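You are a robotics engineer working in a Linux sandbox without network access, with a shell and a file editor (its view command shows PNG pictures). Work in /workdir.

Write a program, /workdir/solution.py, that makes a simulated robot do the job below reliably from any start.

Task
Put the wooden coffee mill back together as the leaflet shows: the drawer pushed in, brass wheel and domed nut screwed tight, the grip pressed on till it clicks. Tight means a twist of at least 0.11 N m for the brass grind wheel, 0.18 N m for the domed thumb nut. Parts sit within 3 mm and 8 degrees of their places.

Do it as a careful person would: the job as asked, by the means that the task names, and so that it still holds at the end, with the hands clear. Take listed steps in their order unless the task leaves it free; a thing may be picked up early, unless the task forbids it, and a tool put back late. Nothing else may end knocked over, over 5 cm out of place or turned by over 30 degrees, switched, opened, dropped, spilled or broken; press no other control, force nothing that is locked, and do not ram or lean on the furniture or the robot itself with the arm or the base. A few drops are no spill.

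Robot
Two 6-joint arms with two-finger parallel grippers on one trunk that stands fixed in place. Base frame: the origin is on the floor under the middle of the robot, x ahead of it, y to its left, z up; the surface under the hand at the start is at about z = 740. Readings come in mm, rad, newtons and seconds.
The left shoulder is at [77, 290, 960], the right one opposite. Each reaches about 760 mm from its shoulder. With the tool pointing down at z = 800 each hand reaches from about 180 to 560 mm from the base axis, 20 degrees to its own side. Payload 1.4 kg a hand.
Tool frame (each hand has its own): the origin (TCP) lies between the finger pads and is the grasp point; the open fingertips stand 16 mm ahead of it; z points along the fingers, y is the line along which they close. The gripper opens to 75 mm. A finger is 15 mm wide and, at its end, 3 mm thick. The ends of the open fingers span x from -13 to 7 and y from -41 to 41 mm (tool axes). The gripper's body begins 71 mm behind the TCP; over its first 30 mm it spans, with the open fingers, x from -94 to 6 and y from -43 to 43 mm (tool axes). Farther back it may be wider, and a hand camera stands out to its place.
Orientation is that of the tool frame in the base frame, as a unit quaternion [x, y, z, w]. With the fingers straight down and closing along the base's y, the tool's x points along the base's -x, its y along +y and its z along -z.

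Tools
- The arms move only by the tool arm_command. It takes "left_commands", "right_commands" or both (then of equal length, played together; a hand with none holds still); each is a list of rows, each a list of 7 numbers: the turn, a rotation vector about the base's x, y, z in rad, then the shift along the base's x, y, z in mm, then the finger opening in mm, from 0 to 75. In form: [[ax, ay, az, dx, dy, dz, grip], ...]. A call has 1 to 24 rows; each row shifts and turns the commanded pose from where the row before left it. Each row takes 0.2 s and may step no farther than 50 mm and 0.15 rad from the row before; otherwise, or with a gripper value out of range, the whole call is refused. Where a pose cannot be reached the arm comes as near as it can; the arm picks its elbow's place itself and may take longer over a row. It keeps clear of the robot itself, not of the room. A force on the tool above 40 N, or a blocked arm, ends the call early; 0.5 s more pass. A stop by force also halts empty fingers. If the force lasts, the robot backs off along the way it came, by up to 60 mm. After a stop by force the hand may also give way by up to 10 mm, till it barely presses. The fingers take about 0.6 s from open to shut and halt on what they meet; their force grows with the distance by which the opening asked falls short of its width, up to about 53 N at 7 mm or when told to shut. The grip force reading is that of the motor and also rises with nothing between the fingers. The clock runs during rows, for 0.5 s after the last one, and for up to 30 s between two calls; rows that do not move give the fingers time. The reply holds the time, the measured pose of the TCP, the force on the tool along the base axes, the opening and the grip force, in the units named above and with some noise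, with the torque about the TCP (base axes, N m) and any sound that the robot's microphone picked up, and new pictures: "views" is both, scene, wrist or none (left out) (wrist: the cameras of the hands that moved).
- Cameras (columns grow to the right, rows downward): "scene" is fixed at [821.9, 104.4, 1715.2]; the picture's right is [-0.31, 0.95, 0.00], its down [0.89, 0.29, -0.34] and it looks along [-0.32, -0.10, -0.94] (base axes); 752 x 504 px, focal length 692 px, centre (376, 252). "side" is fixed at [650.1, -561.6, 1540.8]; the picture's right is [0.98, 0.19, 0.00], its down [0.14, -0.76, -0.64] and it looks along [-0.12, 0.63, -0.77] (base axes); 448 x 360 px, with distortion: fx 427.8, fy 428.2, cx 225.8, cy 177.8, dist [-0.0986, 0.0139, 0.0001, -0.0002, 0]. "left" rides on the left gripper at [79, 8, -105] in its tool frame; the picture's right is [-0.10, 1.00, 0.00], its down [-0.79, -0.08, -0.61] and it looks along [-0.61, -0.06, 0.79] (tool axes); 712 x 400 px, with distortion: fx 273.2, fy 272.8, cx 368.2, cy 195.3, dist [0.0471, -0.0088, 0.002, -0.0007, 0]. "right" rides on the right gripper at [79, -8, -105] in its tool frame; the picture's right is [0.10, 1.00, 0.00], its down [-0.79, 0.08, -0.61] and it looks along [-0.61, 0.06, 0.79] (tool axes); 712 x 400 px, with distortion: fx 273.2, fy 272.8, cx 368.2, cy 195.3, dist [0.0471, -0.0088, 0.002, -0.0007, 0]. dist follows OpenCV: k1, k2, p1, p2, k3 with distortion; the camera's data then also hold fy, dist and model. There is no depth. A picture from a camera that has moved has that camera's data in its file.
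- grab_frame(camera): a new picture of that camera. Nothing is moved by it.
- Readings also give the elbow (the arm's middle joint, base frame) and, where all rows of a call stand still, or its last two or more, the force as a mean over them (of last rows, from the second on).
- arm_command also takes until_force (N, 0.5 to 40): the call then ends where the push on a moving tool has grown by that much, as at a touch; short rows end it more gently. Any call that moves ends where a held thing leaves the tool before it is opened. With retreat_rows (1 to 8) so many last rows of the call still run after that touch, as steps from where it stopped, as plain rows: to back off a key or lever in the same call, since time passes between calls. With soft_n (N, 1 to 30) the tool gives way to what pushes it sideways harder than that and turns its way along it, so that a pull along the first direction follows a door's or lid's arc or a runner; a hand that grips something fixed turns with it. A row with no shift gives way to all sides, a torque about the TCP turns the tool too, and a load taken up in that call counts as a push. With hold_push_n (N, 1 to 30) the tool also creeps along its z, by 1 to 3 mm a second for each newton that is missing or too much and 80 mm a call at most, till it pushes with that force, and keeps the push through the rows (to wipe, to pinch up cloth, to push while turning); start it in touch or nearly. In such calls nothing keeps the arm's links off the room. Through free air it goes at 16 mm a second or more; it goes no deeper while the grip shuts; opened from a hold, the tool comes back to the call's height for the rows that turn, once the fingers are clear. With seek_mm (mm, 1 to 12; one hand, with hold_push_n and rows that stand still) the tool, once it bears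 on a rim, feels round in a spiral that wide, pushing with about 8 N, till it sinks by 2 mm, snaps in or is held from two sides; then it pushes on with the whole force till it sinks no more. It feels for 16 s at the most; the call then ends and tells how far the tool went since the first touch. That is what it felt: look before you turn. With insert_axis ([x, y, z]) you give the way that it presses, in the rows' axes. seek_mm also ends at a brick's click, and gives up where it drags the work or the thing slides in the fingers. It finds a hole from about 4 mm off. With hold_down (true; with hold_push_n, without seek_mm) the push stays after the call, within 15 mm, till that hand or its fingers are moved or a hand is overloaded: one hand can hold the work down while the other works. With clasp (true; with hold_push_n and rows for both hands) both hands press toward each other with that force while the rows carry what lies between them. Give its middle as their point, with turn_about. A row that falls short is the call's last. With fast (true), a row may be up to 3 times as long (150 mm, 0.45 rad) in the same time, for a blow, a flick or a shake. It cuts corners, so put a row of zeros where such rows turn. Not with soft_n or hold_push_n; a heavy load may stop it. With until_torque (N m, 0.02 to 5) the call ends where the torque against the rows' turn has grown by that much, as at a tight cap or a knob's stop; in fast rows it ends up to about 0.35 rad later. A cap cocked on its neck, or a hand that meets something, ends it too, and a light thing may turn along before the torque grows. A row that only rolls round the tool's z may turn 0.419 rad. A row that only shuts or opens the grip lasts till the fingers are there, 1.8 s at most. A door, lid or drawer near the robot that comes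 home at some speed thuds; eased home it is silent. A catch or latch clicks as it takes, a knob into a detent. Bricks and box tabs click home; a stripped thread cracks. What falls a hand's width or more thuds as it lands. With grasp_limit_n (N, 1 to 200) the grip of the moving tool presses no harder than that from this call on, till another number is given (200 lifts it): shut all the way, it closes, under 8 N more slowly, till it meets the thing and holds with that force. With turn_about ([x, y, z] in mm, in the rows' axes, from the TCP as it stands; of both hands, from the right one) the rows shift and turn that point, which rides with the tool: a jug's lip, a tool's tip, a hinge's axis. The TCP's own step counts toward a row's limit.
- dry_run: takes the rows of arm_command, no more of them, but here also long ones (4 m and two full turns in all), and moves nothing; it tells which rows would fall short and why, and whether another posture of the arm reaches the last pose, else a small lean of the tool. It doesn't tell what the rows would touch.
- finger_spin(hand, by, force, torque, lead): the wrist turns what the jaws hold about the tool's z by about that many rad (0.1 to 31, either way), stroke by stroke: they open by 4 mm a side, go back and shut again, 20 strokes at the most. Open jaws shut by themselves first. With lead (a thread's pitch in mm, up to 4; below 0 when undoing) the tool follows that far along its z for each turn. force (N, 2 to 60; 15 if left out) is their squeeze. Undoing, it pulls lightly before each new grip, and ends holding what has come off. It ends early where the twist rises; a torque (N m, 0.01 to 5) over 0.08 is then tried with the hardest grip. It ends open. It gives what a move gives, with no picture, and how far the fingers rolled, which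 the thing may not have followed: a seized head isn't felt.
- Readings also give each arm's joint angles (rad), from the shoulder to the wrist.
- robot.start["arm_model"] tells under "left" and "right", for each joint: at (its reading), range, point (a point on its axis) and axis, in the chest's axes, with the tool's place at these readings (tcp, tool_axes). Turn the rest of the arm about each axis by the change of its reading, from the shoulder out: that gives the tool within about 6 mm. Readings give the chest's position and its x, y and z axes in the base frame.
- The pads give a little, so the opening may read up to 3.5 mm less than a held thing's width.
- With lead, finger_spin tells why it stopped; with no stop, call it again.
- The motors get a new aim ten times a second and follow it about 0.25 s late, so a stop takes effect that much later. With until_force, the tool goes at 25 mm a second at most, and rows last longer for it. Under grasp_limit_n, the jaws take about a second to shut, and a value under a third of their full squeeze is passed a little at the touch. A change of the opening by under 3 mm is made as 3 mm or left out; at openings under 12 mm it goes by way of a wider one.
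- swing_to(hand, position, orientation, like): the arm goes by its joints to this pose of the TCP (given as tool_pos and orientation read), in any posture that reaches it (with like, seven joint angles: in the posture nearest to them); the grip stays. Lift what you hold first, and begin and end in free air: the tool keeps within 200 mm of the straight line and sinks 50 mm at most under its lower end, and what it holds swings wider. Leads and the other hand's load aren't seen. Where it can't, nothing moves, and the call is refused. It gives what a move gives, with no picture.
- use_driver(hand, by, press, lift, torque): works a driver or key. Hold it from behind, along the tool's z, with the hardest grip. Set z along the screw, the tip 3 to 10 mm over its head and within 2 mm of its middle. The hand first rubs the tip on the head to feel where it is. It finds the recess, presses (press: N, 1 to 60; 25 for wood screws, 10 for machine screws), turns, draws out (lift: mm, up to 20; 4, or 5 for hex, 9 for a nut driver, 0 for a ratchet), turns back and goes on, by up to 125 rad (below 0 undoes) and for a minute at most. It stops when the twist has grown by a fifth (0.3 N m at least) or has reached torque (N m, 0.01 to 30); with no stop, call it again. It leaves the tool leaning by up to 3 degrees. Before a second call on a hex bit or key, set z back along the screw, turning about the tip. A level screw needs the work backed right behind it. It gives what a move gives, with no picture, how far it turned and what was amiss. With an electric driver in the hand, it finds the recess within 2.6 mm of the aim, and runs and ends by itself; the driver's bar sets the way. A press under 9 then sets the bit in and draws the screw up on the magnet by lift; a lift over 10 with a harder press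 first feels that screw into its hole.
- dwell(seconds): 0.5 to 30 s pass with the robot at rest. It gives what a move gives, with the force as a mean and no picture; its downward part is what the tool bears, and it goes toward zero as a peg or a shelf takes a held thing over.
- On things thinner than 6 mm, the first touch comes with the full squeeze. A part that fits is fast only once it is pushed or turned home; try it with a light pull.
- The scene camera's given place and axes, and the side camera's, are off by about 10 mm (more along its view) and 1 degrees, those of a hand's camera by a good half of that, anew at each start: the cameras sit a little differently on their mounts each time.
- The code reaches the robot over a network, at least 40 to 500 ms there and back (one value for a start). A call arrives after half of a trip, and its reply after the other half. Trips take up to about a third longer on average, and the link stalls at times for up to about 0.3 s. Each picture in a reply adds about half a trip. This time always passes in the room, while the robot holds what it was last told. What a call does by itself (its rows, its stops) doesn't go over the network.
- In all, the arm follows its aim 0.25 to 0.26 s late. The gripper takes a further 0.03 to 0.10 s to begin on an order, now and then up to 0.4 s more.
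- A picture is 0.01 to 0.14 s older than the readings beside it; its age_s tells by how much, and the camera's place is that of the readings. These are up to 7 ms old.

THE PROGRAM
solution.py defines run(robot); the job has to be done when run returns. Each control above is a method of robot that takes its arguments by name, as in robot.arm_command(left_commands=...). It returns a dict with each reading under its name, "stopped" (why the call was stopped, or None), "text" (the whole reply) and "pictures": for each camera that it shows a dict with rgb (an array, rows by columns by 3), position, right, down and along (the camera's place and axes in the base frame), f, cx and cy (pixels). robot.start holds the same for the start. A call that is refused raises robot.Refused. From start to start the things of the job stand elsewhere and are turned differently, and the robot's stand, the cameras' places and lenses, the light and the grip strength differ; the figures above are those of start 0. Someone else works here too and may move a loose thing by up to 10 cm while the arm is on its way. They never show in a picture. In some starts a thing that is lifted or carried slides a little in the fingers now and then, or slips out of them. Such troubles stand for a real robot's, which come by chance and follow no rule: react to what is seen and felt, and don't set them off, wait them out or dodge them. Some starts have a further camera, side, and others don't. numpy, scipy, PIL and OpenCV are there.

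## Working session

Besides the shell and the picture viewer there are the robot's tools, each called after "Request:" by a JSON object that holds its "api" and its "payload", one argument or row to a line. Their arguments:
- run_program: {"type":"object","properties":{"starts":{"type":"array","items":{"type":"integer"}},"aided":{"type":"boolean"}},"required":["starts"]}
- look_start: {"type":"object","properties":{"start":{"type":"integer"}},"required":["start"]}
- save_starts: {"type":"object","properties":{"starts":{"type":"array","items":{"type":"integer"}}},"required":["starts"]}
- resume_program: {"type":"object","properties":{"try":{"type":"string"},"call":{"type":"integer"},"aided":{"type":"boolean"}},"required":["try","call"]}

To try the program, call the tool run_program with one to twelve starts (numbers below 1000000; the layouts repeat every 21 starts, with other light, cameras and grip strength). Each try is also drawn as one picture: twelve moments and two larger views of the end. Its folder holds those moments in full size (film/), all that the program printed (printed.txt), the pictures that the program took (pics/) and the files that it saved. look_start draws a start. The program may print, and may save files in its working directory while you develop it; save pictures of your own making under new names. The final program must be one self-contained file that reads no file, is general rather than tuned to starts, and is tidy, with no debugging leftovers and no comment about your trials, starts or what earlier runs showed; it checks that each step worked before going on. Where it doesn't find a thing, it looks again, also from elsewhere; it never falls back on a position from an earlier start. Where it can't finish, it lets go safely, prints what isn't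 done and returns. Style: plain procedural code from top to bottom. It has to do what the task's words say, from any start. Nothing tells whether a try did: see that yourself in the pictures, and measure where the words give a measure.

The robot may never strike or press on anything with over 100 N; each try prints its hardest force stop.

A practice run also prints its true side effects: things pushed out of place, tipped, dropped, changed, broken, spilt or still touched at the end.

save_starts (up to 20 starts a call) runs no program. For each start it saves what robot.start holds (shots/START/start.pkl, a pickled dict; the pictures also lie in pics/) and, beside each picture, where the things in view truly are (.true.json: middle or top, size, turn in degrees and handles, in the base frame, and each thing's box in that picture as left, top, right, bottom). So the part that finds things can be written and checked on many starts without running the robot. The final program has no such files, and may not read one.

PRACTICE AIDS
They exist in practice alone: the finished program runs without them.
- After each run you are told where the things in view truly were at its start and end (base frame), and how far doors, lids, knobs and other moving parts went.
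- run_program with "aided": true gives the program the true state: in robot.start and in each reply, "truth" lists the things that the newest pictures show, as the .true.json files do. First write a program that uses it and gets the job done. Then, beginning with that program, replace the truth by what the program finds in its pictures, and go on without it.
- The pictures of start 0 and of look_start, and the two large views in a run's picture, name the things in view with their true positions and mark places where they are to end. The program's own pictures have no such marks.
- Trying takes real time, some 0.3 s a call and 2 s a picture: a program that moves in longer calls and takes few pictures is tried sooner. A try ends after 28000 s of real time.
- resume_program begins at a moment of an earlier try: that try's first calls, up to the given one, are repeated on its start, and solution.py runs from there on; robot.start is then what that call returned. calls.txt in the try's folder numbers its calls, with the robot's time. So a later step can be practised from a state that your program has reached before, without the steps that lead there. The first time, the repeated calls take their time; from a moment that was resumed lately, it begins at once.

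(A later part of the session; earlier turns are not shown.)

```bash
cd /workdir/dev; cat p/6_handle.py
```

```text
# ---------------------------------------------------------------- choosing grasps

CORNER = np.array([5.0, 0.0, 15.0])  # the lowest point of leaning fingers, in the tool's axes
# Per thing: where that corner takes it, and its width there. The mill is taken by its collar, the drawer by front and knob.
GRASP = {MILL: 86.5 * UP, DRAWER: np.array([2, -14.6, 17.5]), CONE: 15.5 * UP, BURR: 8 * UP, SLEEVE: 7 * UP, HOPPER: 41 * UP,
         WHEEL: 3 * UP, LOCK: 2 * UP, CRANK: 8.5 * UP, NUT: 3 * UP, GRIP: 19 * UP}
WIDTH = {MILL: 57, DRAWER: 29, CONE: 18, BURR: 44, SLEEVE: 16, HOPPER: 20, WHEEL: 31, LOCK: 24, CRANK: 22, NUT: 26, GRIP: 29}
RIM, RIM_WIDTH, STEEPEST = np.array([-13, -3.65, 28]), 7.3, 56 * DEGREE  # fingers that lean farther take the drawer by its front's rim
# Per part: where it can be pinched however it lies, how wide it is there, and the turns that set the jaws' line there.
ACROSS, ENDWISE = np.outer(np.arange(0, 360, 30) * DEGREE, UP), np.outer([90, -90], [DEGREE, 0, 0])
PINCHES = {DRAWER: [((0, 20, 16), 52, ACROSS[3::6]), ((0, -14.6, 20.5), 29, ACROSS[::6]), ((0, 40, 16.3), 33, ENDWISE)],
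           HOPPER: [(8 * UP, 52, ACROSS), (45 * UP, 20, ACROSS)],
           CONE: [(21 * UP, 18, ACROSS), (3 * UP, 30, ACROSS), (13 * UP, 26, ENDWISE)],
           CRANK: [(12.5 * UP, 22, ACROSS), (5 * UP, 22, ACROSS[::6]), (8 * UP, 16, ENDWISE),
                   (THROW + 4 * UP, 18, ACROSS), (THROW / 2 + 4 * UP, 13, ACROSS[::6])],
           **{name: [(height * UP, WIDTH[name], ACROSS), (length / 2 * UP, length, ENDWISE)] for name, height, length in
              ((BURR, 10, 20), (SLEEVE, 12, 22), (WHEEL, 7, 12), (LOCK, 5, 8), (NUT, 8, 21.5), (GRIP, 26, 37))}}
PAD_POINTS = ((2, 12), (-6, 12), (-2, 8), (-4, 2))  # x and z in the tool's axes
DRAWER_WAY = ((94, 0), (70, 0), (46, 0), (94, 35), (46, 32))  # how far out and how high the held drawer comes
FLUSH = 1.8  # a drawer that stands out by less is home
# Per part: how high its foot stands on the mill when it is just set on, and when it is home.
SET_ON = {CONE: 85.0, BURR: 85.0, SLEEVE: 111.0, HOPPER: 91.0, WHEEL: 151.0, LOCK: 153.4, CRANK: 161.5, NUT: 183.0, GRIP: 173.0}
HOME = {**SET_ON, WHEEL: 141.0, NUT: 177.0, GRIP: 169.0}
CAUGHT = 4.0  # a part that is seen so much too high has caught on an edge
SPINDLE_TOP, PIN_TOP, GRIP_HEIGHT = 190.0, 183.5, 37.2
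THREAD_PITCH = {WHEEL: 1.5, NUT: 1.0}
TWIST = {WHEEL: 0.2, NUT: 0.28}  # N m
HEADINGS, PITCHES = np.meshgrid(np.arange(0, 360, 5) * DEGREE, np.arange(25, 62, 3) * DEGREE)
STANDING = np.r_[8, 8, 0.3, 1e-3, 1e-3, 0.1]
NEARBY = np.r_[2.5, 2.5, 1.5, 1e-3, 1e-3, 0.04]
IN_HAND = np.r_[3, 3, 3, np.full(3, 3 * DEGREE)]
REACHES = (6, 5, 4, 3, 2, 1.5, 1.2)
LEAST_SHARE, FAIR_SHARE, GOOD_SHARE = 0.28, 0.45, 0.56  # of an outline, that has to lie on edges
CRANK_DROOP = pose_of(spin([0, 3.5 * DEGREE, 0]))  # till the nut holds it level
CRANK_LEAD = 4.5 * DEGREE  # the nut drags the crank round by about so much


def note_pose(name, pose):
    """Notes where a thing is; what is mounted goes along with the mill."""
    for rider in MOUNTED * (name == MILL):
        WORLD[rider] = pose @ np.linalg.inv(WORLD[MILL]) @ WORLD[rider]
    WORLD[name] = pose


def forget(name):
    WORLD.pop(name, None)
    if name in MOUNTED:
        MOUNTED.remove(name)


def note_seen(views, name, pose):
    """Notes where pictures from above show a thing; the hopper's spokes alone tell how it is turned."""
    note_pose(name, best_turn(views[:3], SPOKES, pose) if name == HOPPER else pose)


def axle_for(name):
    return PIN if name == GRIP else SPINDLE


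def turn_of(name):
    return yaw_of(np.linalg.inv(WORLD[MILL]) @ WORLD[name])


def seat_pose(name, height, turn=0.0):
    """A part's pose at some height over its seat, turned from the way the mill stands."""
    x, y = WORLD.get(axle_for(name), WORLD[MILL] @ upright(THROW))[:2, 3]
    return upright([x, y, WORLD[MILL][2, 3] + height], yaw_of(WORLD[MILL]) + turn)


def drawer_pose(mill, out, lift=0.0):
    """The drawer's pose when it is drawn out of a mill by so much."""
    return mill @ upright([0, -44.5 - out, 14 + lift])


def height_of(name):
    return WORLD[name][2, 3] - WORLD[MILL][2, 3]


def off_axis(name):
    return np.linalg.norm((WORLD[name] - seat_pose(name, 0))[:2, 3])


def tip_for(name):
    return PIN_TOP if name == GRIP else SPINDLE_TOP


def heading_of(tool):
    return np.arctan2(-tool[0, 1], tool[1, 1])


def grasp_pose(name, pose, heading, pitch):
    """The tool's pose for taking a part that stands at this pose, with the heading counted from the part's own."""
    point = np.where(np.expand_dims(pitch, -1) > STEEPEST, RIM, GRASP[name]) if name == DRAWER else GRASP[name]
    tool = tool_pose(apply(pose, point), yaw_of(pose) + heading, pitch) @ upright(-CORNER)
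    if name in (MILL, DRAWER):
        return tool
    # Steep pads lie mostly ahead of their corner, flat ones behind it; a round part belongs in their middle.
    return shifted(tool, np.expand_dims(-5 / np.tan(2 * pitch), -1) * level(yaw_of(pose) + heading))


def tool_for(hand, pose):
    """The tool's pose that puts the held part at this pose."""
    return pose @ np.linalg.inv(ARM[hand]["load"][1])


def ease_of(hand, name, pose, lifts=(0, 40), but=()):
    """For each pitch and heading, how well the hand holds a thing at this pose and at some heights above it.

    It is about 140 with room all round, 100 with next to none, and below 0 where it cannot be done.
    """
    suits = {MILL: PITCHES > 46 * DEGREE, DRAWER: HEADINGS == 0, HOPPER: abs(np.sin(HEADINGS)) < 0.55}.get(name, PITCHES > 0)
    tools = grasp_pose(name, pose, HEADINGS[suits], PITCHES[suits])
    balls, solids = hand_balls(WIDTH[name] + 14), solids_but(name, *but)
    room = np.min([room_for(hand, shifted(tools, lift * UP), balls, solids, False) for lift in lifts], axis=0)
    links = link_joints(hand, tools)
    ease = np.full(HEADINGS.shape, -1000.0)
    ease[suits] = (92 + 4 * np.minimum(room, 2) + 3 * np.minimum(room, 6) + np.minimum(room, 20) - 900 * (room < -2.5)
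                   + 0.03 * SIDE[hand] * pose[1, 3] - 8 * (links[:, 4] ** 2 + links[:, 5] ** 2) - 60 * (PITCHES[suits] - 0.72) ** 2)
    return ease - 30 * np.sin(HEADINGS) ** 2 * (name == HOPPER)


def can_take(name, *but):
    """Whether a part stands so that a hand can take it in the usual way, were it not for some other things."""
    return lean_of(WORLD[name]) < 0.3 and max(ease_of(hand, name, WORLD[name], but=but).max() for hand in SIDE) > 0


def choose_grasp(name, placing, turns):
    """The best way to take a thing and put it where each hand has the given ease, turned by one of some steps of heading.

    Returns how good it is, the hand, its pose for taking the thing, and the turn.
    """
    choices = []
    for hand in placing:
        taking = ease_of(hand, name, WORLD[name])
        ease = np.array([np.minimum(taking, goal) + 0.2 * np.maximum(taking, goal) for goal in
                         (np.roll(placing[hand], -turn, axis=1) for turn in turns)]) / 1.2
        turn, row, column = np.unravel_index(ease.argmax(), ease.shape)
        tool = grasp_pose(name, WORLD[name], HEADINGS[row, column], PITCHES[row, column])
        choices.append((ease.max(), hand, tool, HEADINGS[0, turns[turn]]))
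    return max(choices, key=lambda choice: choice[0])


def grasp_for_seat(name):
    placing = {hand: ease_of(hand, name, seat_pose(name, SET_ON[name]), (0, tip_for(name) + 22 - SET_ON[name])) for hand in SIDE}
    if name in TWIST:
        placing = {hand: np.min([np.roll(ease, step, axis=1) for step in range(15)], axis=0) for hand, ease in placing.items()}
    return choose_grasp(name, placing, {CRANK: [0], HOPPER: [0, 36]}.get(name, range(72)))


def loose_things():
    return [name for name in WORLD if name not in (MILL, LEAFLET, *MOUNTED)]


def footprint(name):
    """Points along the foot of a thing's outline, in its own axes."""
    points = SHAPES[name]["points"] * [1, 1, 0] + 6 * UP
    return points[np.unique(points // 8 @ [1, 99, 0], return_index=True)[1]]


def free_spot(name, needed):
    """A place on the table, away from the needed balls, to which a hand can bring a thing: that grasp and the thing's pose there."""
    spots = grid(340, 20) + [540, 0, TABLE]
    spots = spots[abs(spots[:, 0] - 540) < 150]
    turned = upright(np.zeros(3), 20 * DEGREE if name == DRAWER else yaw_of(WORLD[name]))
    needed = needed[needed[:, 2] - needed[:, 3] < TABLE + 65]
    room = np.minimum(distance_to(solids_but(name), spots[:, None] + apply(turned, footprint(name))).min(1),
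                      (distance_to(solids_of(name, turned), needed[:, :3] - spots[:, None]) - needed[:, 3]).min(1, initial=99) + 15)
    effort = np.linalg.norm(spots - WORLD[name][:3, 3], axis=1) + abs(spots[:, 0] - 560)
    merit = np.minimum(room, 60) - 0.1 * effort - 1000 * (room < 25)
    choices = []
    for k in np.argsort(-merit)[:60:2]:
        pose = shifted(turned, spots[k])
        if merit[k] > -500 and sum(choice[0] > 0 for choice in choices) < 4:
            placing = {hand: ease_of(hand, name, pose) for hand in SIDE}
            worth, hand, tool, turn = choose_grasp(name, placing, range(72) if name in ROUND else [0])
            worth += 0.3 * merit[k] + 0.5 * min(placing[hand].max() - 135, 0)
            choices.append((worth, hand, tool, pose @ upright(np.zeros(3), turn)))
    if not choices or max(choice[0] for choice in choices) < 0:
        raise Trouble(f"there is no free place for the {name}")
    return max(choices, key=lambda choice: choice[0])[1:]


def pinches_of(name):
    """All ways to hold a part: tool poses in its own axes, in rows of pitches, each row's width and how awkward each way is."""
    pitches, points = np.arange(5, 360, 10) * DEGREE, SHAPES[name]["points"][::3]
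    rows = [(pose_of(spin(turn), middle) @ tool_pose(np.zeros(3), 0, pitches) @ upright([-x, 0, -z]), width, 0.3 * z)
            for middle, width, turns in PINCHES[name] for turn in turns for x, z in PAD_POINTS]
    holds, widths, costs = (np.array(values) for values in zip(*rows))
    costs = np.repeat(costs[:, None], len(pitches), 1)
    for row, width, cost in zip(holds, widths, costs):
        x, y, z = np.moveaxis((points - row[:, None, :3, 3]) @ row[:, :3, :3], -1, 0)
        aside, back = abs(y) - width / 2, 16.5 - z
        within_hand = (back > 0) & (x < 7.5) & (x > -10 - 0.73 * back) & (aside < 10 + 0.3 * back)
        cost[(within_hand & ((aside > 1.2) | (back > 74))).any(1)] = np.inf
    return holds, widths, costs


def costs_at(hand, name, poses, pinches):
    """How awkward each way to hold a part is at some poses that have the same side down: for taking it, and for putting it there."""
    (holds, widths, costs), solids = pinches, solids_but(name)
    first, putting = poses[0] @ holds, np.full((len(poses),) + costs.shape, np.inf, np.float32)
    lowest = np.zeros(costs.shape)
    for width in np.unique(widths):
        balls, rows = hand_balls(width + 14), widths == width
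        lowest[rows] = (first[rows][..., 2, :3] @ balls[:, :3].T + first[rows][..., 2, 3:] - balls[:, 3]).min(-1) - TABLE
        usable = rows[:, None] & np.isfinite(costs) & (lowest > -3) & (first[..., 2, 2] < -0.4)
        tools = poses[:, None] @ holds[usable]
        room = room_for(hand, tools @ upright(-40 * UP), balls, solids, False)
        room[room > -2] = np.minimum(room[room > -2], room_for(hand, tools[room > -2], balls, solids, False))
        awkward = (costs[usable] + 0.3 * np.maximum(12 - room, 0) ** 2 + 30 * abs(first[usable, 2, 1])
                   + 25 * np.maximum(link_joints(hand, tools)[..., 2] - 2.2, 0))
        putting[:, usable] = np.where(room > -2, awkward, np.inf)
    return np.where(lowest > 1, putting, np.inf), putting


def resting_places(name):
    """For each side of a part but its top: poses with that side down at the freest places of the table."""
    spots = np.r_[grid(320, 40) + [520, 0, TABLE], [apply(WORLD[name], middle_of(name))]] * [1, 1, 0]
    spots = spots[abs(spots[:, 0] - 540) < 110]
    radius = np.linalg.norm(SHAPES[name]["points"] - middle_of(name), axis=1).max()
    room = distance_to(solids_but(name), spots + (TABLE + 6) * UP) - radius
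    merit, chosen = np.minimum(room, 60) - 0.05 * np.linalg.norm(spots - WORLD[name][:3, 3], axis=1), []
    for _ in range(10):
        chosen.append(spots[merit.argmax()])
        merit -= 0.5 * np.maximum(90 - np.linalg.norm(spots - chosen[-1], axis=1), 0)
    turned = upright(np.array(chosen)[:, None], np.arange(0, 360, 20) * DEGREE).reshape(-1, 4, 4)
    places = [turned @ resting(name, upright(-middle_of(name)), down) for down in downs_of(name, 4) if down[2] < 0.9]
    points = SHAPES[name]["points"][::7]
    return [poses[[distance_to(solids_but(name), apply(pose, points)).min() > 12 for pose in poses]] for poses in places]


def plan_regrasp(name):
    """The first of one or two moves that stand a part up at a handy place: the hand, its pose, the width and where the part goes.

    The hand turns the part by changing its pitch, and may let it go a little askew, to tip the rest of the way by itself.
    """
    pinches, places, askew = pinches_of(name), resting_places(name), range(-2, 3)
    if not all(len(poses) for poses in places):
        return ()
    costs = {hand: [costs_at(hand, name, poses, pinches) for poses in places] for hand in SIDE}
    wanted = {DRAWER: 20 * DEGREE, CRANK: yaw_of(WORLD[MILL])}.get(name, yaw_of(places[0]))
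    standing = 60 * np.maximum(abs(wrapped(yaw_of(places[0]) - wanted)) - 0.4, 0)
    finishing = {hand: (costs[hand][0][1] + standing[:, None, None]).min(0) for hand in SIDE}
    finishing = {hand: np.min([np.roll(cost, step, 1) + 4 * step ** 2 for step in askew], axis=0) for hand, cost in finishing.items()}
    best = (np.inf,)
    for hand in SIDE:
        taking = costs_at(hand, name, WORLD[name][None], pinches)[0][0]
        for side, poses in enumerate(places):
            onward = 80 + np.min([(costs[other][side][0] + finishing[other]).min((1, 2)) for other in SIDE], axis=0)
            onward = onward if side else np.minimum(onward, standing)
            for step in askew:
                total = np.roll(taking, step, 1) + costs[hand][side][1] + onward[:, None, None]
                place, row, pitch = np.unravel_index(total.argmin(), total.shape)
                if total.min() + 4 * step ** 2 < best[0]:
                    taken = pinches[0][row, (pitch - step) % 36]
                    pose = touching(name, poses[place] @ pinches[0][row, pitch] @ np.linalg.inv(taken))
                    best = (total.min() + 4 * step ** 2, hand, WORLD[name] @ taken, pinches[1][row], pose)
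    return best[1:]


def plan_fetch(name):
    """A move that fetches a part from beyond the usual reach: the hand, its pose, the width and where the part goes.

    With tilted jaws the fingers can lean farther out before the hand's camera comes down on the table.
    """
    middle, width, _ = PINCHES[name][0]
    points, solids, balls = apply(WORLD[name], SHAPES[name]["points"][::5]), solids_but(name), hand_balls(width + 14)
    headings, pitches, rolls = np.meshgrid(*(np.arange(*span) * DEGREE for span in ((-60, 61, 4), (48, 72, 1.5), (-45, 46, 7.5))))
    tools = tool_pose(np.zeros(3), headings, pitches) @ upright(np.zeros(3), rolls) @ upright([-3, 0, -12])
    lowest = (tools[..., 2, :3] @ balls[:, :3].T + tools[..., 2, 3:] - balls[:, 3]).min(-1)
    tools = shifted(tools, apply(WORLD[name], middle) * [1, 1, 0] + (TABLE + 2 - lowest)[..., None] * UP)
    tools = tools[TABLE + 3 + (width + 7) * abs(tools[..., 2, 1]) < points[:, 2].max()]
    best, farther = (0,), shifted(tools, tools[:, :3, 2] * [3, 3, 0])
    for hand in SIDE:
        room = np.min([room_for(hand, tools @ upright(back * UP), balls, solids, False) for back in (0, -40)]
                      + [room_for(hand, farther, balls, solids_of(name, WORLD[name]), False)], axis=0)
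        merit = 5 * np.minimum(room, 4) - 60 * abs(tools[:, 2, 1]) - 1000 * (room < 0.5)
        for k in np.argsort(-merit)[:3]:
            shifts = np.multiply.outer([35, 60], level(heading_of(tools[k]) + np.arange(120, 241, 30) * DEGREE)).reshape(-1, 3)
            reached = room_for(hand, shifted(tools[k], shifts), balls, solids, False) > 0
            for shift in shifts[reached & (distance_to(solids, points + shifts[:, None]).min(1) > 15) & (merit[k] + 140 > best[0])]:
                pose = shifted(WORLD[name], shift)
                worth = merit[k] + max(ease_of(hand, name, pose).max(), 60)
                if worth > best[0]:
                    best = (worth, hand, tools[k], width, pose)
    return best[1:]


def swept_by_mill(goal):
    """Points that the mill's foot, and the knob of a drawer that is in, pass on the way to a new pose."""
    foot = footprint(MILL)
    foot = np.r_[foot[abs(foot[:, :2]).max(1) > 60], np.array([[-10, -74, 25], [10, -74, 25]])[:2 * (DRAWER in MOUNTED)]]
    return np.concatenate([apply(pose, foot) for pose in between(WORLD[MILL], goal, 7)[2:]])


def knob_push(mill, solids):
    """The best way for the right hand to push the drawer home with the back of a finger: its room and its last pose."""
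    headings, pitches = (values.ravel() for values in np.meshgrid(np.arange(-5, 41, 4) * DEGREE, np.arange(26, 60, 4) * DEGREE))
    tools = tool_pose(apply(drawer_pose(mill, 0), [2, -31.5, 17]), yaw_of(mill) + headings, pitches) @ upright(-CORNER)
    room = np.min([room_for("right", shifted(tools, lift * UP - out * mill[:3, 1]), hand_balls(0), solids, False)
                   for out, lift in ((0, 0), (60, 0), (60, 30))], axis=0)
    best = (np.minimum(room, 12) - 4 * abs(headings)).argmax()
    return room[best], tools[best]


def plan_drawer():
    """A pose of the mill in which the right hand can put the drawer in, the balls of room that this needs, and what lies in them."""
    start, loose = WORLD[MILL], loose_things()
    fixed, pitches = KEEP_OUT + solids_of(LEAFLET, WORLD[LEAFLET]), PITCHES[2:11, 0]
    taking = ease_of("right", DRAWER, WORLD[DRAWER], but=(MILL, SPINDLE))[2:11, 0]
    moves = np.array([[x, y, 0, 0, 0, turn * DEGREE]
                      for x in range(-45, 61, 15) for y in range(-45, 46, 15) for turn in range(0, -76, -8)])
    efforts = 0.15 * np.linalg.norm(moves[:, :2], axis=1) + 15 * abs(moves[:, 5]) + 12 * moves.any(1)
    best = (np.inf, None, None, None)
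    for move, effort in zip(moves[efforts.argsort()], np.sort(efforts)):
        if effort > best[0]:
            break
        mill = nudged(start, move)
        tools = np.array([grasp_pose(DRAWER, drawer_pose(mill, out, lift), 0, pitches) for out, lift in DRAWER_WAY])
        if (range_left("right", link_joints("right", tools)) < 0.06).any(0).all():
            continue
        swept = swept_by_mill(mill)
        if move.any() and distance_to(fixed, swept).min() < 6:
            continue
        solids, balls = fixed + solids_of(MILL, mill) + solids_of(SPINDLE, mill), hand_balls(WIDTH[DRAWER] + 12)
        room = room_for("right", tools, balls, solids, False).min(0)
        push_room, push = knob_push(mill, solids)
        if min(room.max(), push_room) < 3:
            continue
        body = np.concatenate([apply(drawer_pose(mill, out), footprint(DRAWER) - 8 * UP) for out in (60, 100)])
        pushing = np.array([shifted(push, -out * mill[:3, 1]) for out in (0, 50)])
        shared = np.r_[np.c_[body, np.full(len(body), 4.0)], np.c_[swept, np.full(len(swept), 2.0)][:len(swept) * move.any()]]
        for k in np.where(room > 3)[0]:
            centres, radii = arm_balls("right", link_joints("right", np.r_[tools[:3, k], pushing]), balls)
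            needed = np.r_[shared, np.c_[centres.reshape(-1, 3), np.tile(radii, 5)]]
            gaps = {name: (distance_to(solids_of(name, WORLD[name]), part[:, :3]) - part[:, 3]).min(initial=99)
                    for name, part in ((name, needed if name != DRAWER else shared[len(body):]) for name in loose)}
            way = [name for name in loose if gaps[name] < 4 or name == DRAWER and taking[k] < 88]
            nearest = min((gaps[name] for name in loose if name not in way), default=99)
            cost = effort + 60 * len(way) + 2 * max(12 - min(room[k], push_room), 0) + max(12 - nearest, 0)
            if cost < best[0]:
                best = (cost, mill, needed, way)
    if best[1] is None:
        raise Trouble("the mill cannot be turned so that the drawer goes in")
    return best[1:]


def ease_in_turn(name, mill):
    """How well a part can be taken and set on when its turn has come, with the mill at some pose."""
    known = dict(WORLD)
    note_pose(MILL, mill)
    for earlier in PARTS[1:PARTS.index(name)]:
        WORLD[earlier] = seat_pose(earlier, HOME[earlier])
    ease = grasp_for_seat(name)[0]
    WORLD.clear()
    WORLD.update(known)
    return ease


def plan_rest(first):
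    """A pose of the mill, near its first one, in which even the hardest part is easy to take and to set on."""
    now, away = WORLD[MILL], step_between(first, WORLD[MILL])
    moves = np.array([[x, y, 0, 0, 0, turn * DEGREE] for x, y, _ in grid(30, 15) if np.hypot(x, y) < 35 for turn in (0, -16, 16)])
    efforts = 4 + 0.1 * np.linalg.norm(moves[:, :2], axis=1) + 8 * abs(moves[:, 5])
    choices = [(0, now)] * bool(np.hypot(*away[:2]) < 40 and abs(away[5]) < 22 * DEGREE)
    choices += [(efforts[k], nudged(first, moves[k])) for k in efforts.argsort()]
    eases, best = {name: 0 for name in loose_things() if can_take(name, MILL, SPINDLE, *PARTS)}, (-np.inf, now)
    for effort, mill in choices:
        if effort and distance_to(solids_but(MILL, *MOUNTED), swept_by_mill(mill)).min() < 5:
            continue
        merit = 112 - effort
        for name in sorted(eases, key=eases.get):
            if merit > best[0]:
                eases[name] = ease_in_turn(name, mill)
                merit = min(merit, eases[name] - effort)
        if merit > best[0]:
            best = (merit, mill)
    return best[1]
```

```bash
cd /workdir/dev; cat p/8_survey.py p/A_job.py; cat t75.py t76.py e22.py
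```

```text
# ---------------------------------------------------------------- getting to know the room

def begin(robot):
    LINK.update(robot=robot, reading=robot.start, heard="")
    for hand in SIDE:
        ARM[hand] = {"mount": np.linalg.inv(read_pose(hand)) @ camera_pose(robot.start["pictures"][hand]),
                     "errors": USUAL_ERRORS, "base": base_of(hand, USUAL_ERRORS), "fingers": np.eye(4),
                     "aim": read_pose(hand), "opening": 75.0, "load": None, "held": 0.0}


def calibration_views(hand, count=17):
    """Pictures of the work from postures that are as unlike as can be."""
    random, target = np.random.default_rng(1), WORLD[MILL][:3, 3] + 70 * UP
    eyes = random.uniform([370, 30, 830], [660, 340, 1060], (2500, 3)) * [1, SIDE[hand], 1]
    sight = target - eyes
    pitches = np.arctan2(np.hypot(*sight.T[:2]), -sight[:, 2]) + random.uniform(-38, -10, len(eyes)) * DEGREE
    tools = watching(hand, eyes, target, pitches, random.uniform(-0.45, 0.45, len(eyes)))
    tools = (tools @ upright(np.zeros(3), random.uniform(-0.25, 0.25, len(eyes))))[abs(pitches - 0.45) < 0.53]
    tools = tools[room_for(hand, tools, hand_balls(75), solids_but()) > 32]
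    links = link_joints(hand, tools) * [1.5, 1, 1, 1, 1, 0.7]
    chosen = [0]
    while len(chosen) < count:
        chosen.append(int(cdist(links, links[chosen]).min(1).argmax()))
    views, last = [], chosen[0]
    while chosen:
        last = chosen.pop(int(cdist(links[[last]], links[chosen]).argmin()))
        travel(hand, tools[last], margin=24, opening=(75, 45, 20)[len(views) % 3], rest=2)
        views.append(look(hand))
    park(hand)
    return views


def find_fingers(hand, views):
    """Finds where the fingers stand before the hand's camera."""
    fingers, camera = np.eye(4), mount_of(hand, ARM[hand]["errors"])
    trust = 1 / np.r_[1.5, 1.5, 1.5, np.full(3, 0.3 * DEGREE)] ** 2
    for reach in (6, 4, 3, 2, 1.5, 1.5):
        system, pull = np.diag(trust), -trust * step_between(np.eye(4), fingers)
        for view in views:
            view = {**view, "pose": camera}
            places = {side: np.linalg.inv(camera) @ pose for side, pose in finger_poses(fingers, view["gap"]).items()}
            for side, place in places.items():
                shape = {**FINGERS[side], "sharp": FINGERS[side]["sharp"] & False}
                index = outline(view, shape, place, [apply(places[-side], FINGERS[-side]["triangles"])])
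                index = index[shape["points"][index, 2] > -35]
                if len(index) > 4:
                    points, offset, rate, weight = edge_rows(view, shape, camera @ place, index, reach)
                    rows = np.c_[rate, np.cross(points, rate)]
                    system += rows.T @ (rows * weight[:, None]) / len(views)
                    pull += rows.T @ (weight * offset) / len(views)
        fingers = nudged(fingers, np.linalg.solve(system, pull))
    ARM[hand]["fingers"] = fingers


def calibrate_arms():
    """Calibrates both arms while the things' places are known only roughly; returns the pictures taken."""
    rough = [box(320, 450, TABLE, TABLE + 30, (610, 0)), post(95, TABLE, TABLE + 85, WORLD[MILL][:2, 3]),
             post(25, TABLE, TABLE + 195, WORLD[MILL][:2, 3])]
    KEEP_OUT.extend(rough)
    views = [view for hand in SIDE for view in calibration_views(hand)]
    del KEEP_OUT[-len(rough):]
    agreeing = calibrate(views)
    for hand in SIDE:
        own = [view for view in views if view["camera"] == hand]
        if sum(count > 25 for view, count in zip(views, agreeing) if view["camera"] == hand) < 9:
            raise Trouble(f"the {hand} arm could not be calibrated")
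        find_fingers(hand, own)
    return [placed_view({**view, "slack": POSE_SLACK / 4}, view["pose"]) for view in views]


def level_on_mill(views):
    """Finds the mill in the hands' pictures and sets the room's frame level with its foot; returns the views in that frame."""
    turned = WORLD[MILL] @ upright(np.zeros(3), np.arange(-1, 2) * 3 * DEGREE)
    mill, _ = best_place(views[::4], MILL, turned, grid(54, 3, np.arange(-12, 13, 4)))
    mill = fit(views[::2], {MILL: mill}, {MILL: np.r_[5, 5, 5, np.full(3, 2 * DEGREE)]}, (8, 6, 4, 3, 2, 2))[0][MILL]
    poses, quality, _ = fit(views, {MILL: mill}, {MILL: np.r_[5, 5, 5, np.full(3, 2 * DEGREE)]}, (3, 2, 1.5, 1.2))
    if quality[MILL][0] < FAIR_SHARE:
        raise Trouble("the hand cameras do not find the mill")
    WORLD[MILL] = upright([*poses[MILL][:2, 3], TABLE], yaw_of(poses[MILL]))
    change = WORLD[MILL] @ np.linalg.inv(poses[MILL])
    for hand in SIDE:
        ARM[hand]["base"] = change @ ARM[hand]["base"]
    return [placed_view(view, change @ view["pose"]) for view in views]


def register(scene, views):
    """Finds from the known things where the scene camera truly is; returns its view from there."""
    poses, _, cameras = fit([scene] + views, dict(WORLD), dict.fromkeys(WORLD, STANDING), (8, 6, 4, 3, 2, 2, 1.5, 1.2))
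    WORLD.update(poses)
    LINK["scene"] = cameras[0]
    return placed_view(scene, cameras[0])


def find_all(views, scene):
    """Finds the leaflet and the parts, the large ones first."""
    seen, _ = best_place([scene], MILL, [WORLD[MILL]], grid(60, 1.5))
    scene = placed_view(scene, shifted(scene["pose"], WORLD[MILL][:3, 3] - seen[:3, 3]))
    WORLD[LEAFLET] = fit(views, {LEAFLET: find_leaflet(scene)}, {LEAFLET: STANDING}, (12, 9, 6, 4, 3, 2, 1.5, 1.2))[0][LEAFLET]
    for names, slack in ((EASIEST_FIRST[:4], 12), (EASIEST_FIRST[4:], 4)):
        scene = register(scene, views[::2])
        for name in names:
            for _, share, pose in candidates(name, [{**scene, "slack": SCENE_SLACK * slack / 60}], views, span=slack)[:1]:
                if share > GOOD_SHARE:
                    WORLD[name] = pose
    register(scene, views)


def survey():
    """Gets to know the arms, the cameras and the things on the table."""
    for hand in SIDE:
        glide(hand, tool_pose(tool_now(hand)[:3, 3] + [30, 0, 35], 0, 20 * DEGREE), 25)
    for hand in SIDE:
        park(hand)
    scene = look("scene")
    for _, pose in sightings(scene, MILL, count=1):
        WORLD[MILL], WORLD[LEAFLET] = pose, find_leaflet(scene)
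    if MILL not in WORLD:
        raise Trouble("the mill is not seen")
    views = level_on_mill(calibrate_arms())
    find_all(views, look("scene"))
    WORLD[SPINDLE] = WORLD[MILL]
    MOUNTED.append(SPINDLE)


# ---------------------------------------------------------------- the job

def bring_mill_to(goal):
    if not mill_is_at(goal):
        shift_mill(goal)


def fit_drawer(first):
    """Makes room before the slot, puts the drawer in, pushes it home and brings the mill back near its first pose."""
    if DRAWER not in WORLD:
        raise Trouble("the drawer is not found")
    if DRAWER not in MOUNTED:
        stand_up(DRAWER)
    for limit in (2.2, 3.0):
        if DRAWER not in MOUNTED or drawn_out() > FLUSH:
            goal, needed, in_the_way = plan_drawer()
            for name in in_the_way:
                move_aside(name, needed)
            bring_mill_to(goal)
            if DRAWER not in MOUNTED:
                insert_drawer()
            push_drawer_home()
            park("right")
        bring_mill_to(plan_rest(first))
        measure_drawer(look("scene"), 5)
        if drawn_out() < limit:
            return
    raise Trouble("the drawer slides out again")


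def fit_part(name):
    """Sets a part on the mill, and screws or presses it home if it is of that kind."""
    if name == GRIP and PIN not in MOUNTED:
        WORLD[PIN] = WORLD[CRANK] @ upright(THROW)
        MOUNTED.append(PIN)
    if name in MOUNTED or name not in WORLD:
        look_at_seat(name)
    else:
        stand_up(name)
        _, hand, tool, turn = grasp_for_seat(name)
        take(hand, name, tool, WIDTH[name])
        turn += CRANK_LEAD * (name == CRANK)
        set_on(hand, name, turn)
        if name in TWIST:
            start_thread(hand)
        leave_on(hand, name, turn)
    if name in TWIST:
        screw_down(name)
    if name == GRIP:
        press_grip()
    if height_of(name) > HOME[name] + CAUGHT:
        raise Trouble(f"the {name} has not gone down to its place")


def withdraw():
    """Puts back or lets go of whatever is held, and parks both arms."""
    for hand in sorted(SIDE, key=lambda hand: bool(ARM[hand]["load"])):
        if ARM[hand]["load"] and ARM[hand]["load"][0] not in MOUNTED:
            name = ARM[hand]["load"][0]
            if name != DRAWER and off_axis(name) < 25:
                lift_off(hand, name, 20)
            put_down(hand, ARM[hand]["origin"])
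        elif ARM[hand]["opening"] == 0 and gap_of(hand) > 3:
            let_go(hand, 35 * UP)
        park(hand)


def attempt(step, *args):
    """Does a step of the job, and tries it again from a fresh look if it goes wrong."""
    for left in range(5, -1, -1):
        try:
            withdraw()
            review()
            return step(*args)
        except Trouble as trouble:
            if not left:
                raise
            print(f"Trying again, as {trouble}.")


def run(robot):
    begin(robot)
    to_do = list(PARTS)
    try:
        survey()
        first = WORLD[MILL]
        for name in PARTS:
            if name == DRAWER:
                attempt(fit_drawer, first)
            else:
                attempt(fit_part, name)
            to_do.remove(name)
    except (Trouble, robot.Refused) as trouble:
        print(f"Stopped, as {trouble}. Not done: {', '.join(to_do)}.")
    for _ in range(3):
        try:
            return withdraw()
        except (Trouble, robot.Refused) as trouble:
            print(f"The hands are not clear yet, as {trouble}.")
from lay import *
for fn in sorted(glob.glob('/workdir/runs/05[3]*/ck_cal.pkl')+glob.glob('/workdir/runs/049*/ck_cal.pkl')):
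    c=pickle.load(open(fn,'rb')); t=c['DEV']['truth']; W=c['WORLD']; L=t.get(LEAFLET)
    print(fn[14:26],W[LEAFLET][:3,3],'%.1f'%np.degrees(yaw_of(W[LEAFLET])),L and (L['centre'],L['yaw']),'mill err',W[MILL][:2,3]-t[MILL]['centre'][:2],'%.1f'%(np.degrees(yaw_of(W[MILL]))-t[MILL]['yaw']), 'leaf err', L and W[LEAFLET][:2,3]-L['centre'][:2])
from lay import *
f=pickle.load(open('/workdir/runs/053_start30/fit_458_wheel.pkl','rb')); ARM.update(f['ARM']); WORLD.update(f['WORLD']); v=f['views'][0]
print('eye in leaflet frame',apply(np.linalg.inv(WORLD[LEAFLET]),v['pose'][:3,3]),'wheel',apply(np.linalg.inv(WORLD[LEAFLET]),WORLD[WHEEL][:3,3]), distance_to(solids_of(LEAFLET,WORLD[LEAFLET]),v['pose'][:3,3]))
print(len(seen_edges(v,WHEEL,WORLD[WHEEL],WORLD)),len(seen_edges(v,WHEEL,WORLD[WHEEL],{})))
real_run=run
def run(robot):
    robot=Proxy(robot); done=restore(robot); DEV['aided']=bool(DEV['truth']); instrument()
    if done is None: begin(robot)
    def cal():
        survey(); LINK['first']=WORLD[MILL]
        if DEV['aided']:
            LINK['robot'].grab_frame(camera='scene'); T=true_world(); G=WORLD[MILL]@np.linalg.inv(T[MILL])
            log('survey errors',np.array([np.linalg.norm((WORLD[n]-G@T[n])[:2,3]) if n in WORLD and n in T else -1 for n in PARTS]))
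    steps=[('drawer',lambda:fit_drawer(LINK['first']),())]+[(n.replace(' ','_'),fit_part,(n,)) for n in PARTS[1:]]
    names=[s[0] for s in steps]; name='cal'
    try:
        if done is None: cal(); checkpoint('cal')
        for name,f,a in steps[names.index(done)+1 if done in names else 0:]:
            attempt(f,*a); checkpoint(name)
        withdraw(); print('DONE',DEV['calls'])
    except Exception: print('FAILED in',name,DEV['calls'],traceback.format_exc()[-300:])
    import resource; log('rss',resource.getrusage(0).ru_maxrss//1000,'cpu',time.process_time())
```

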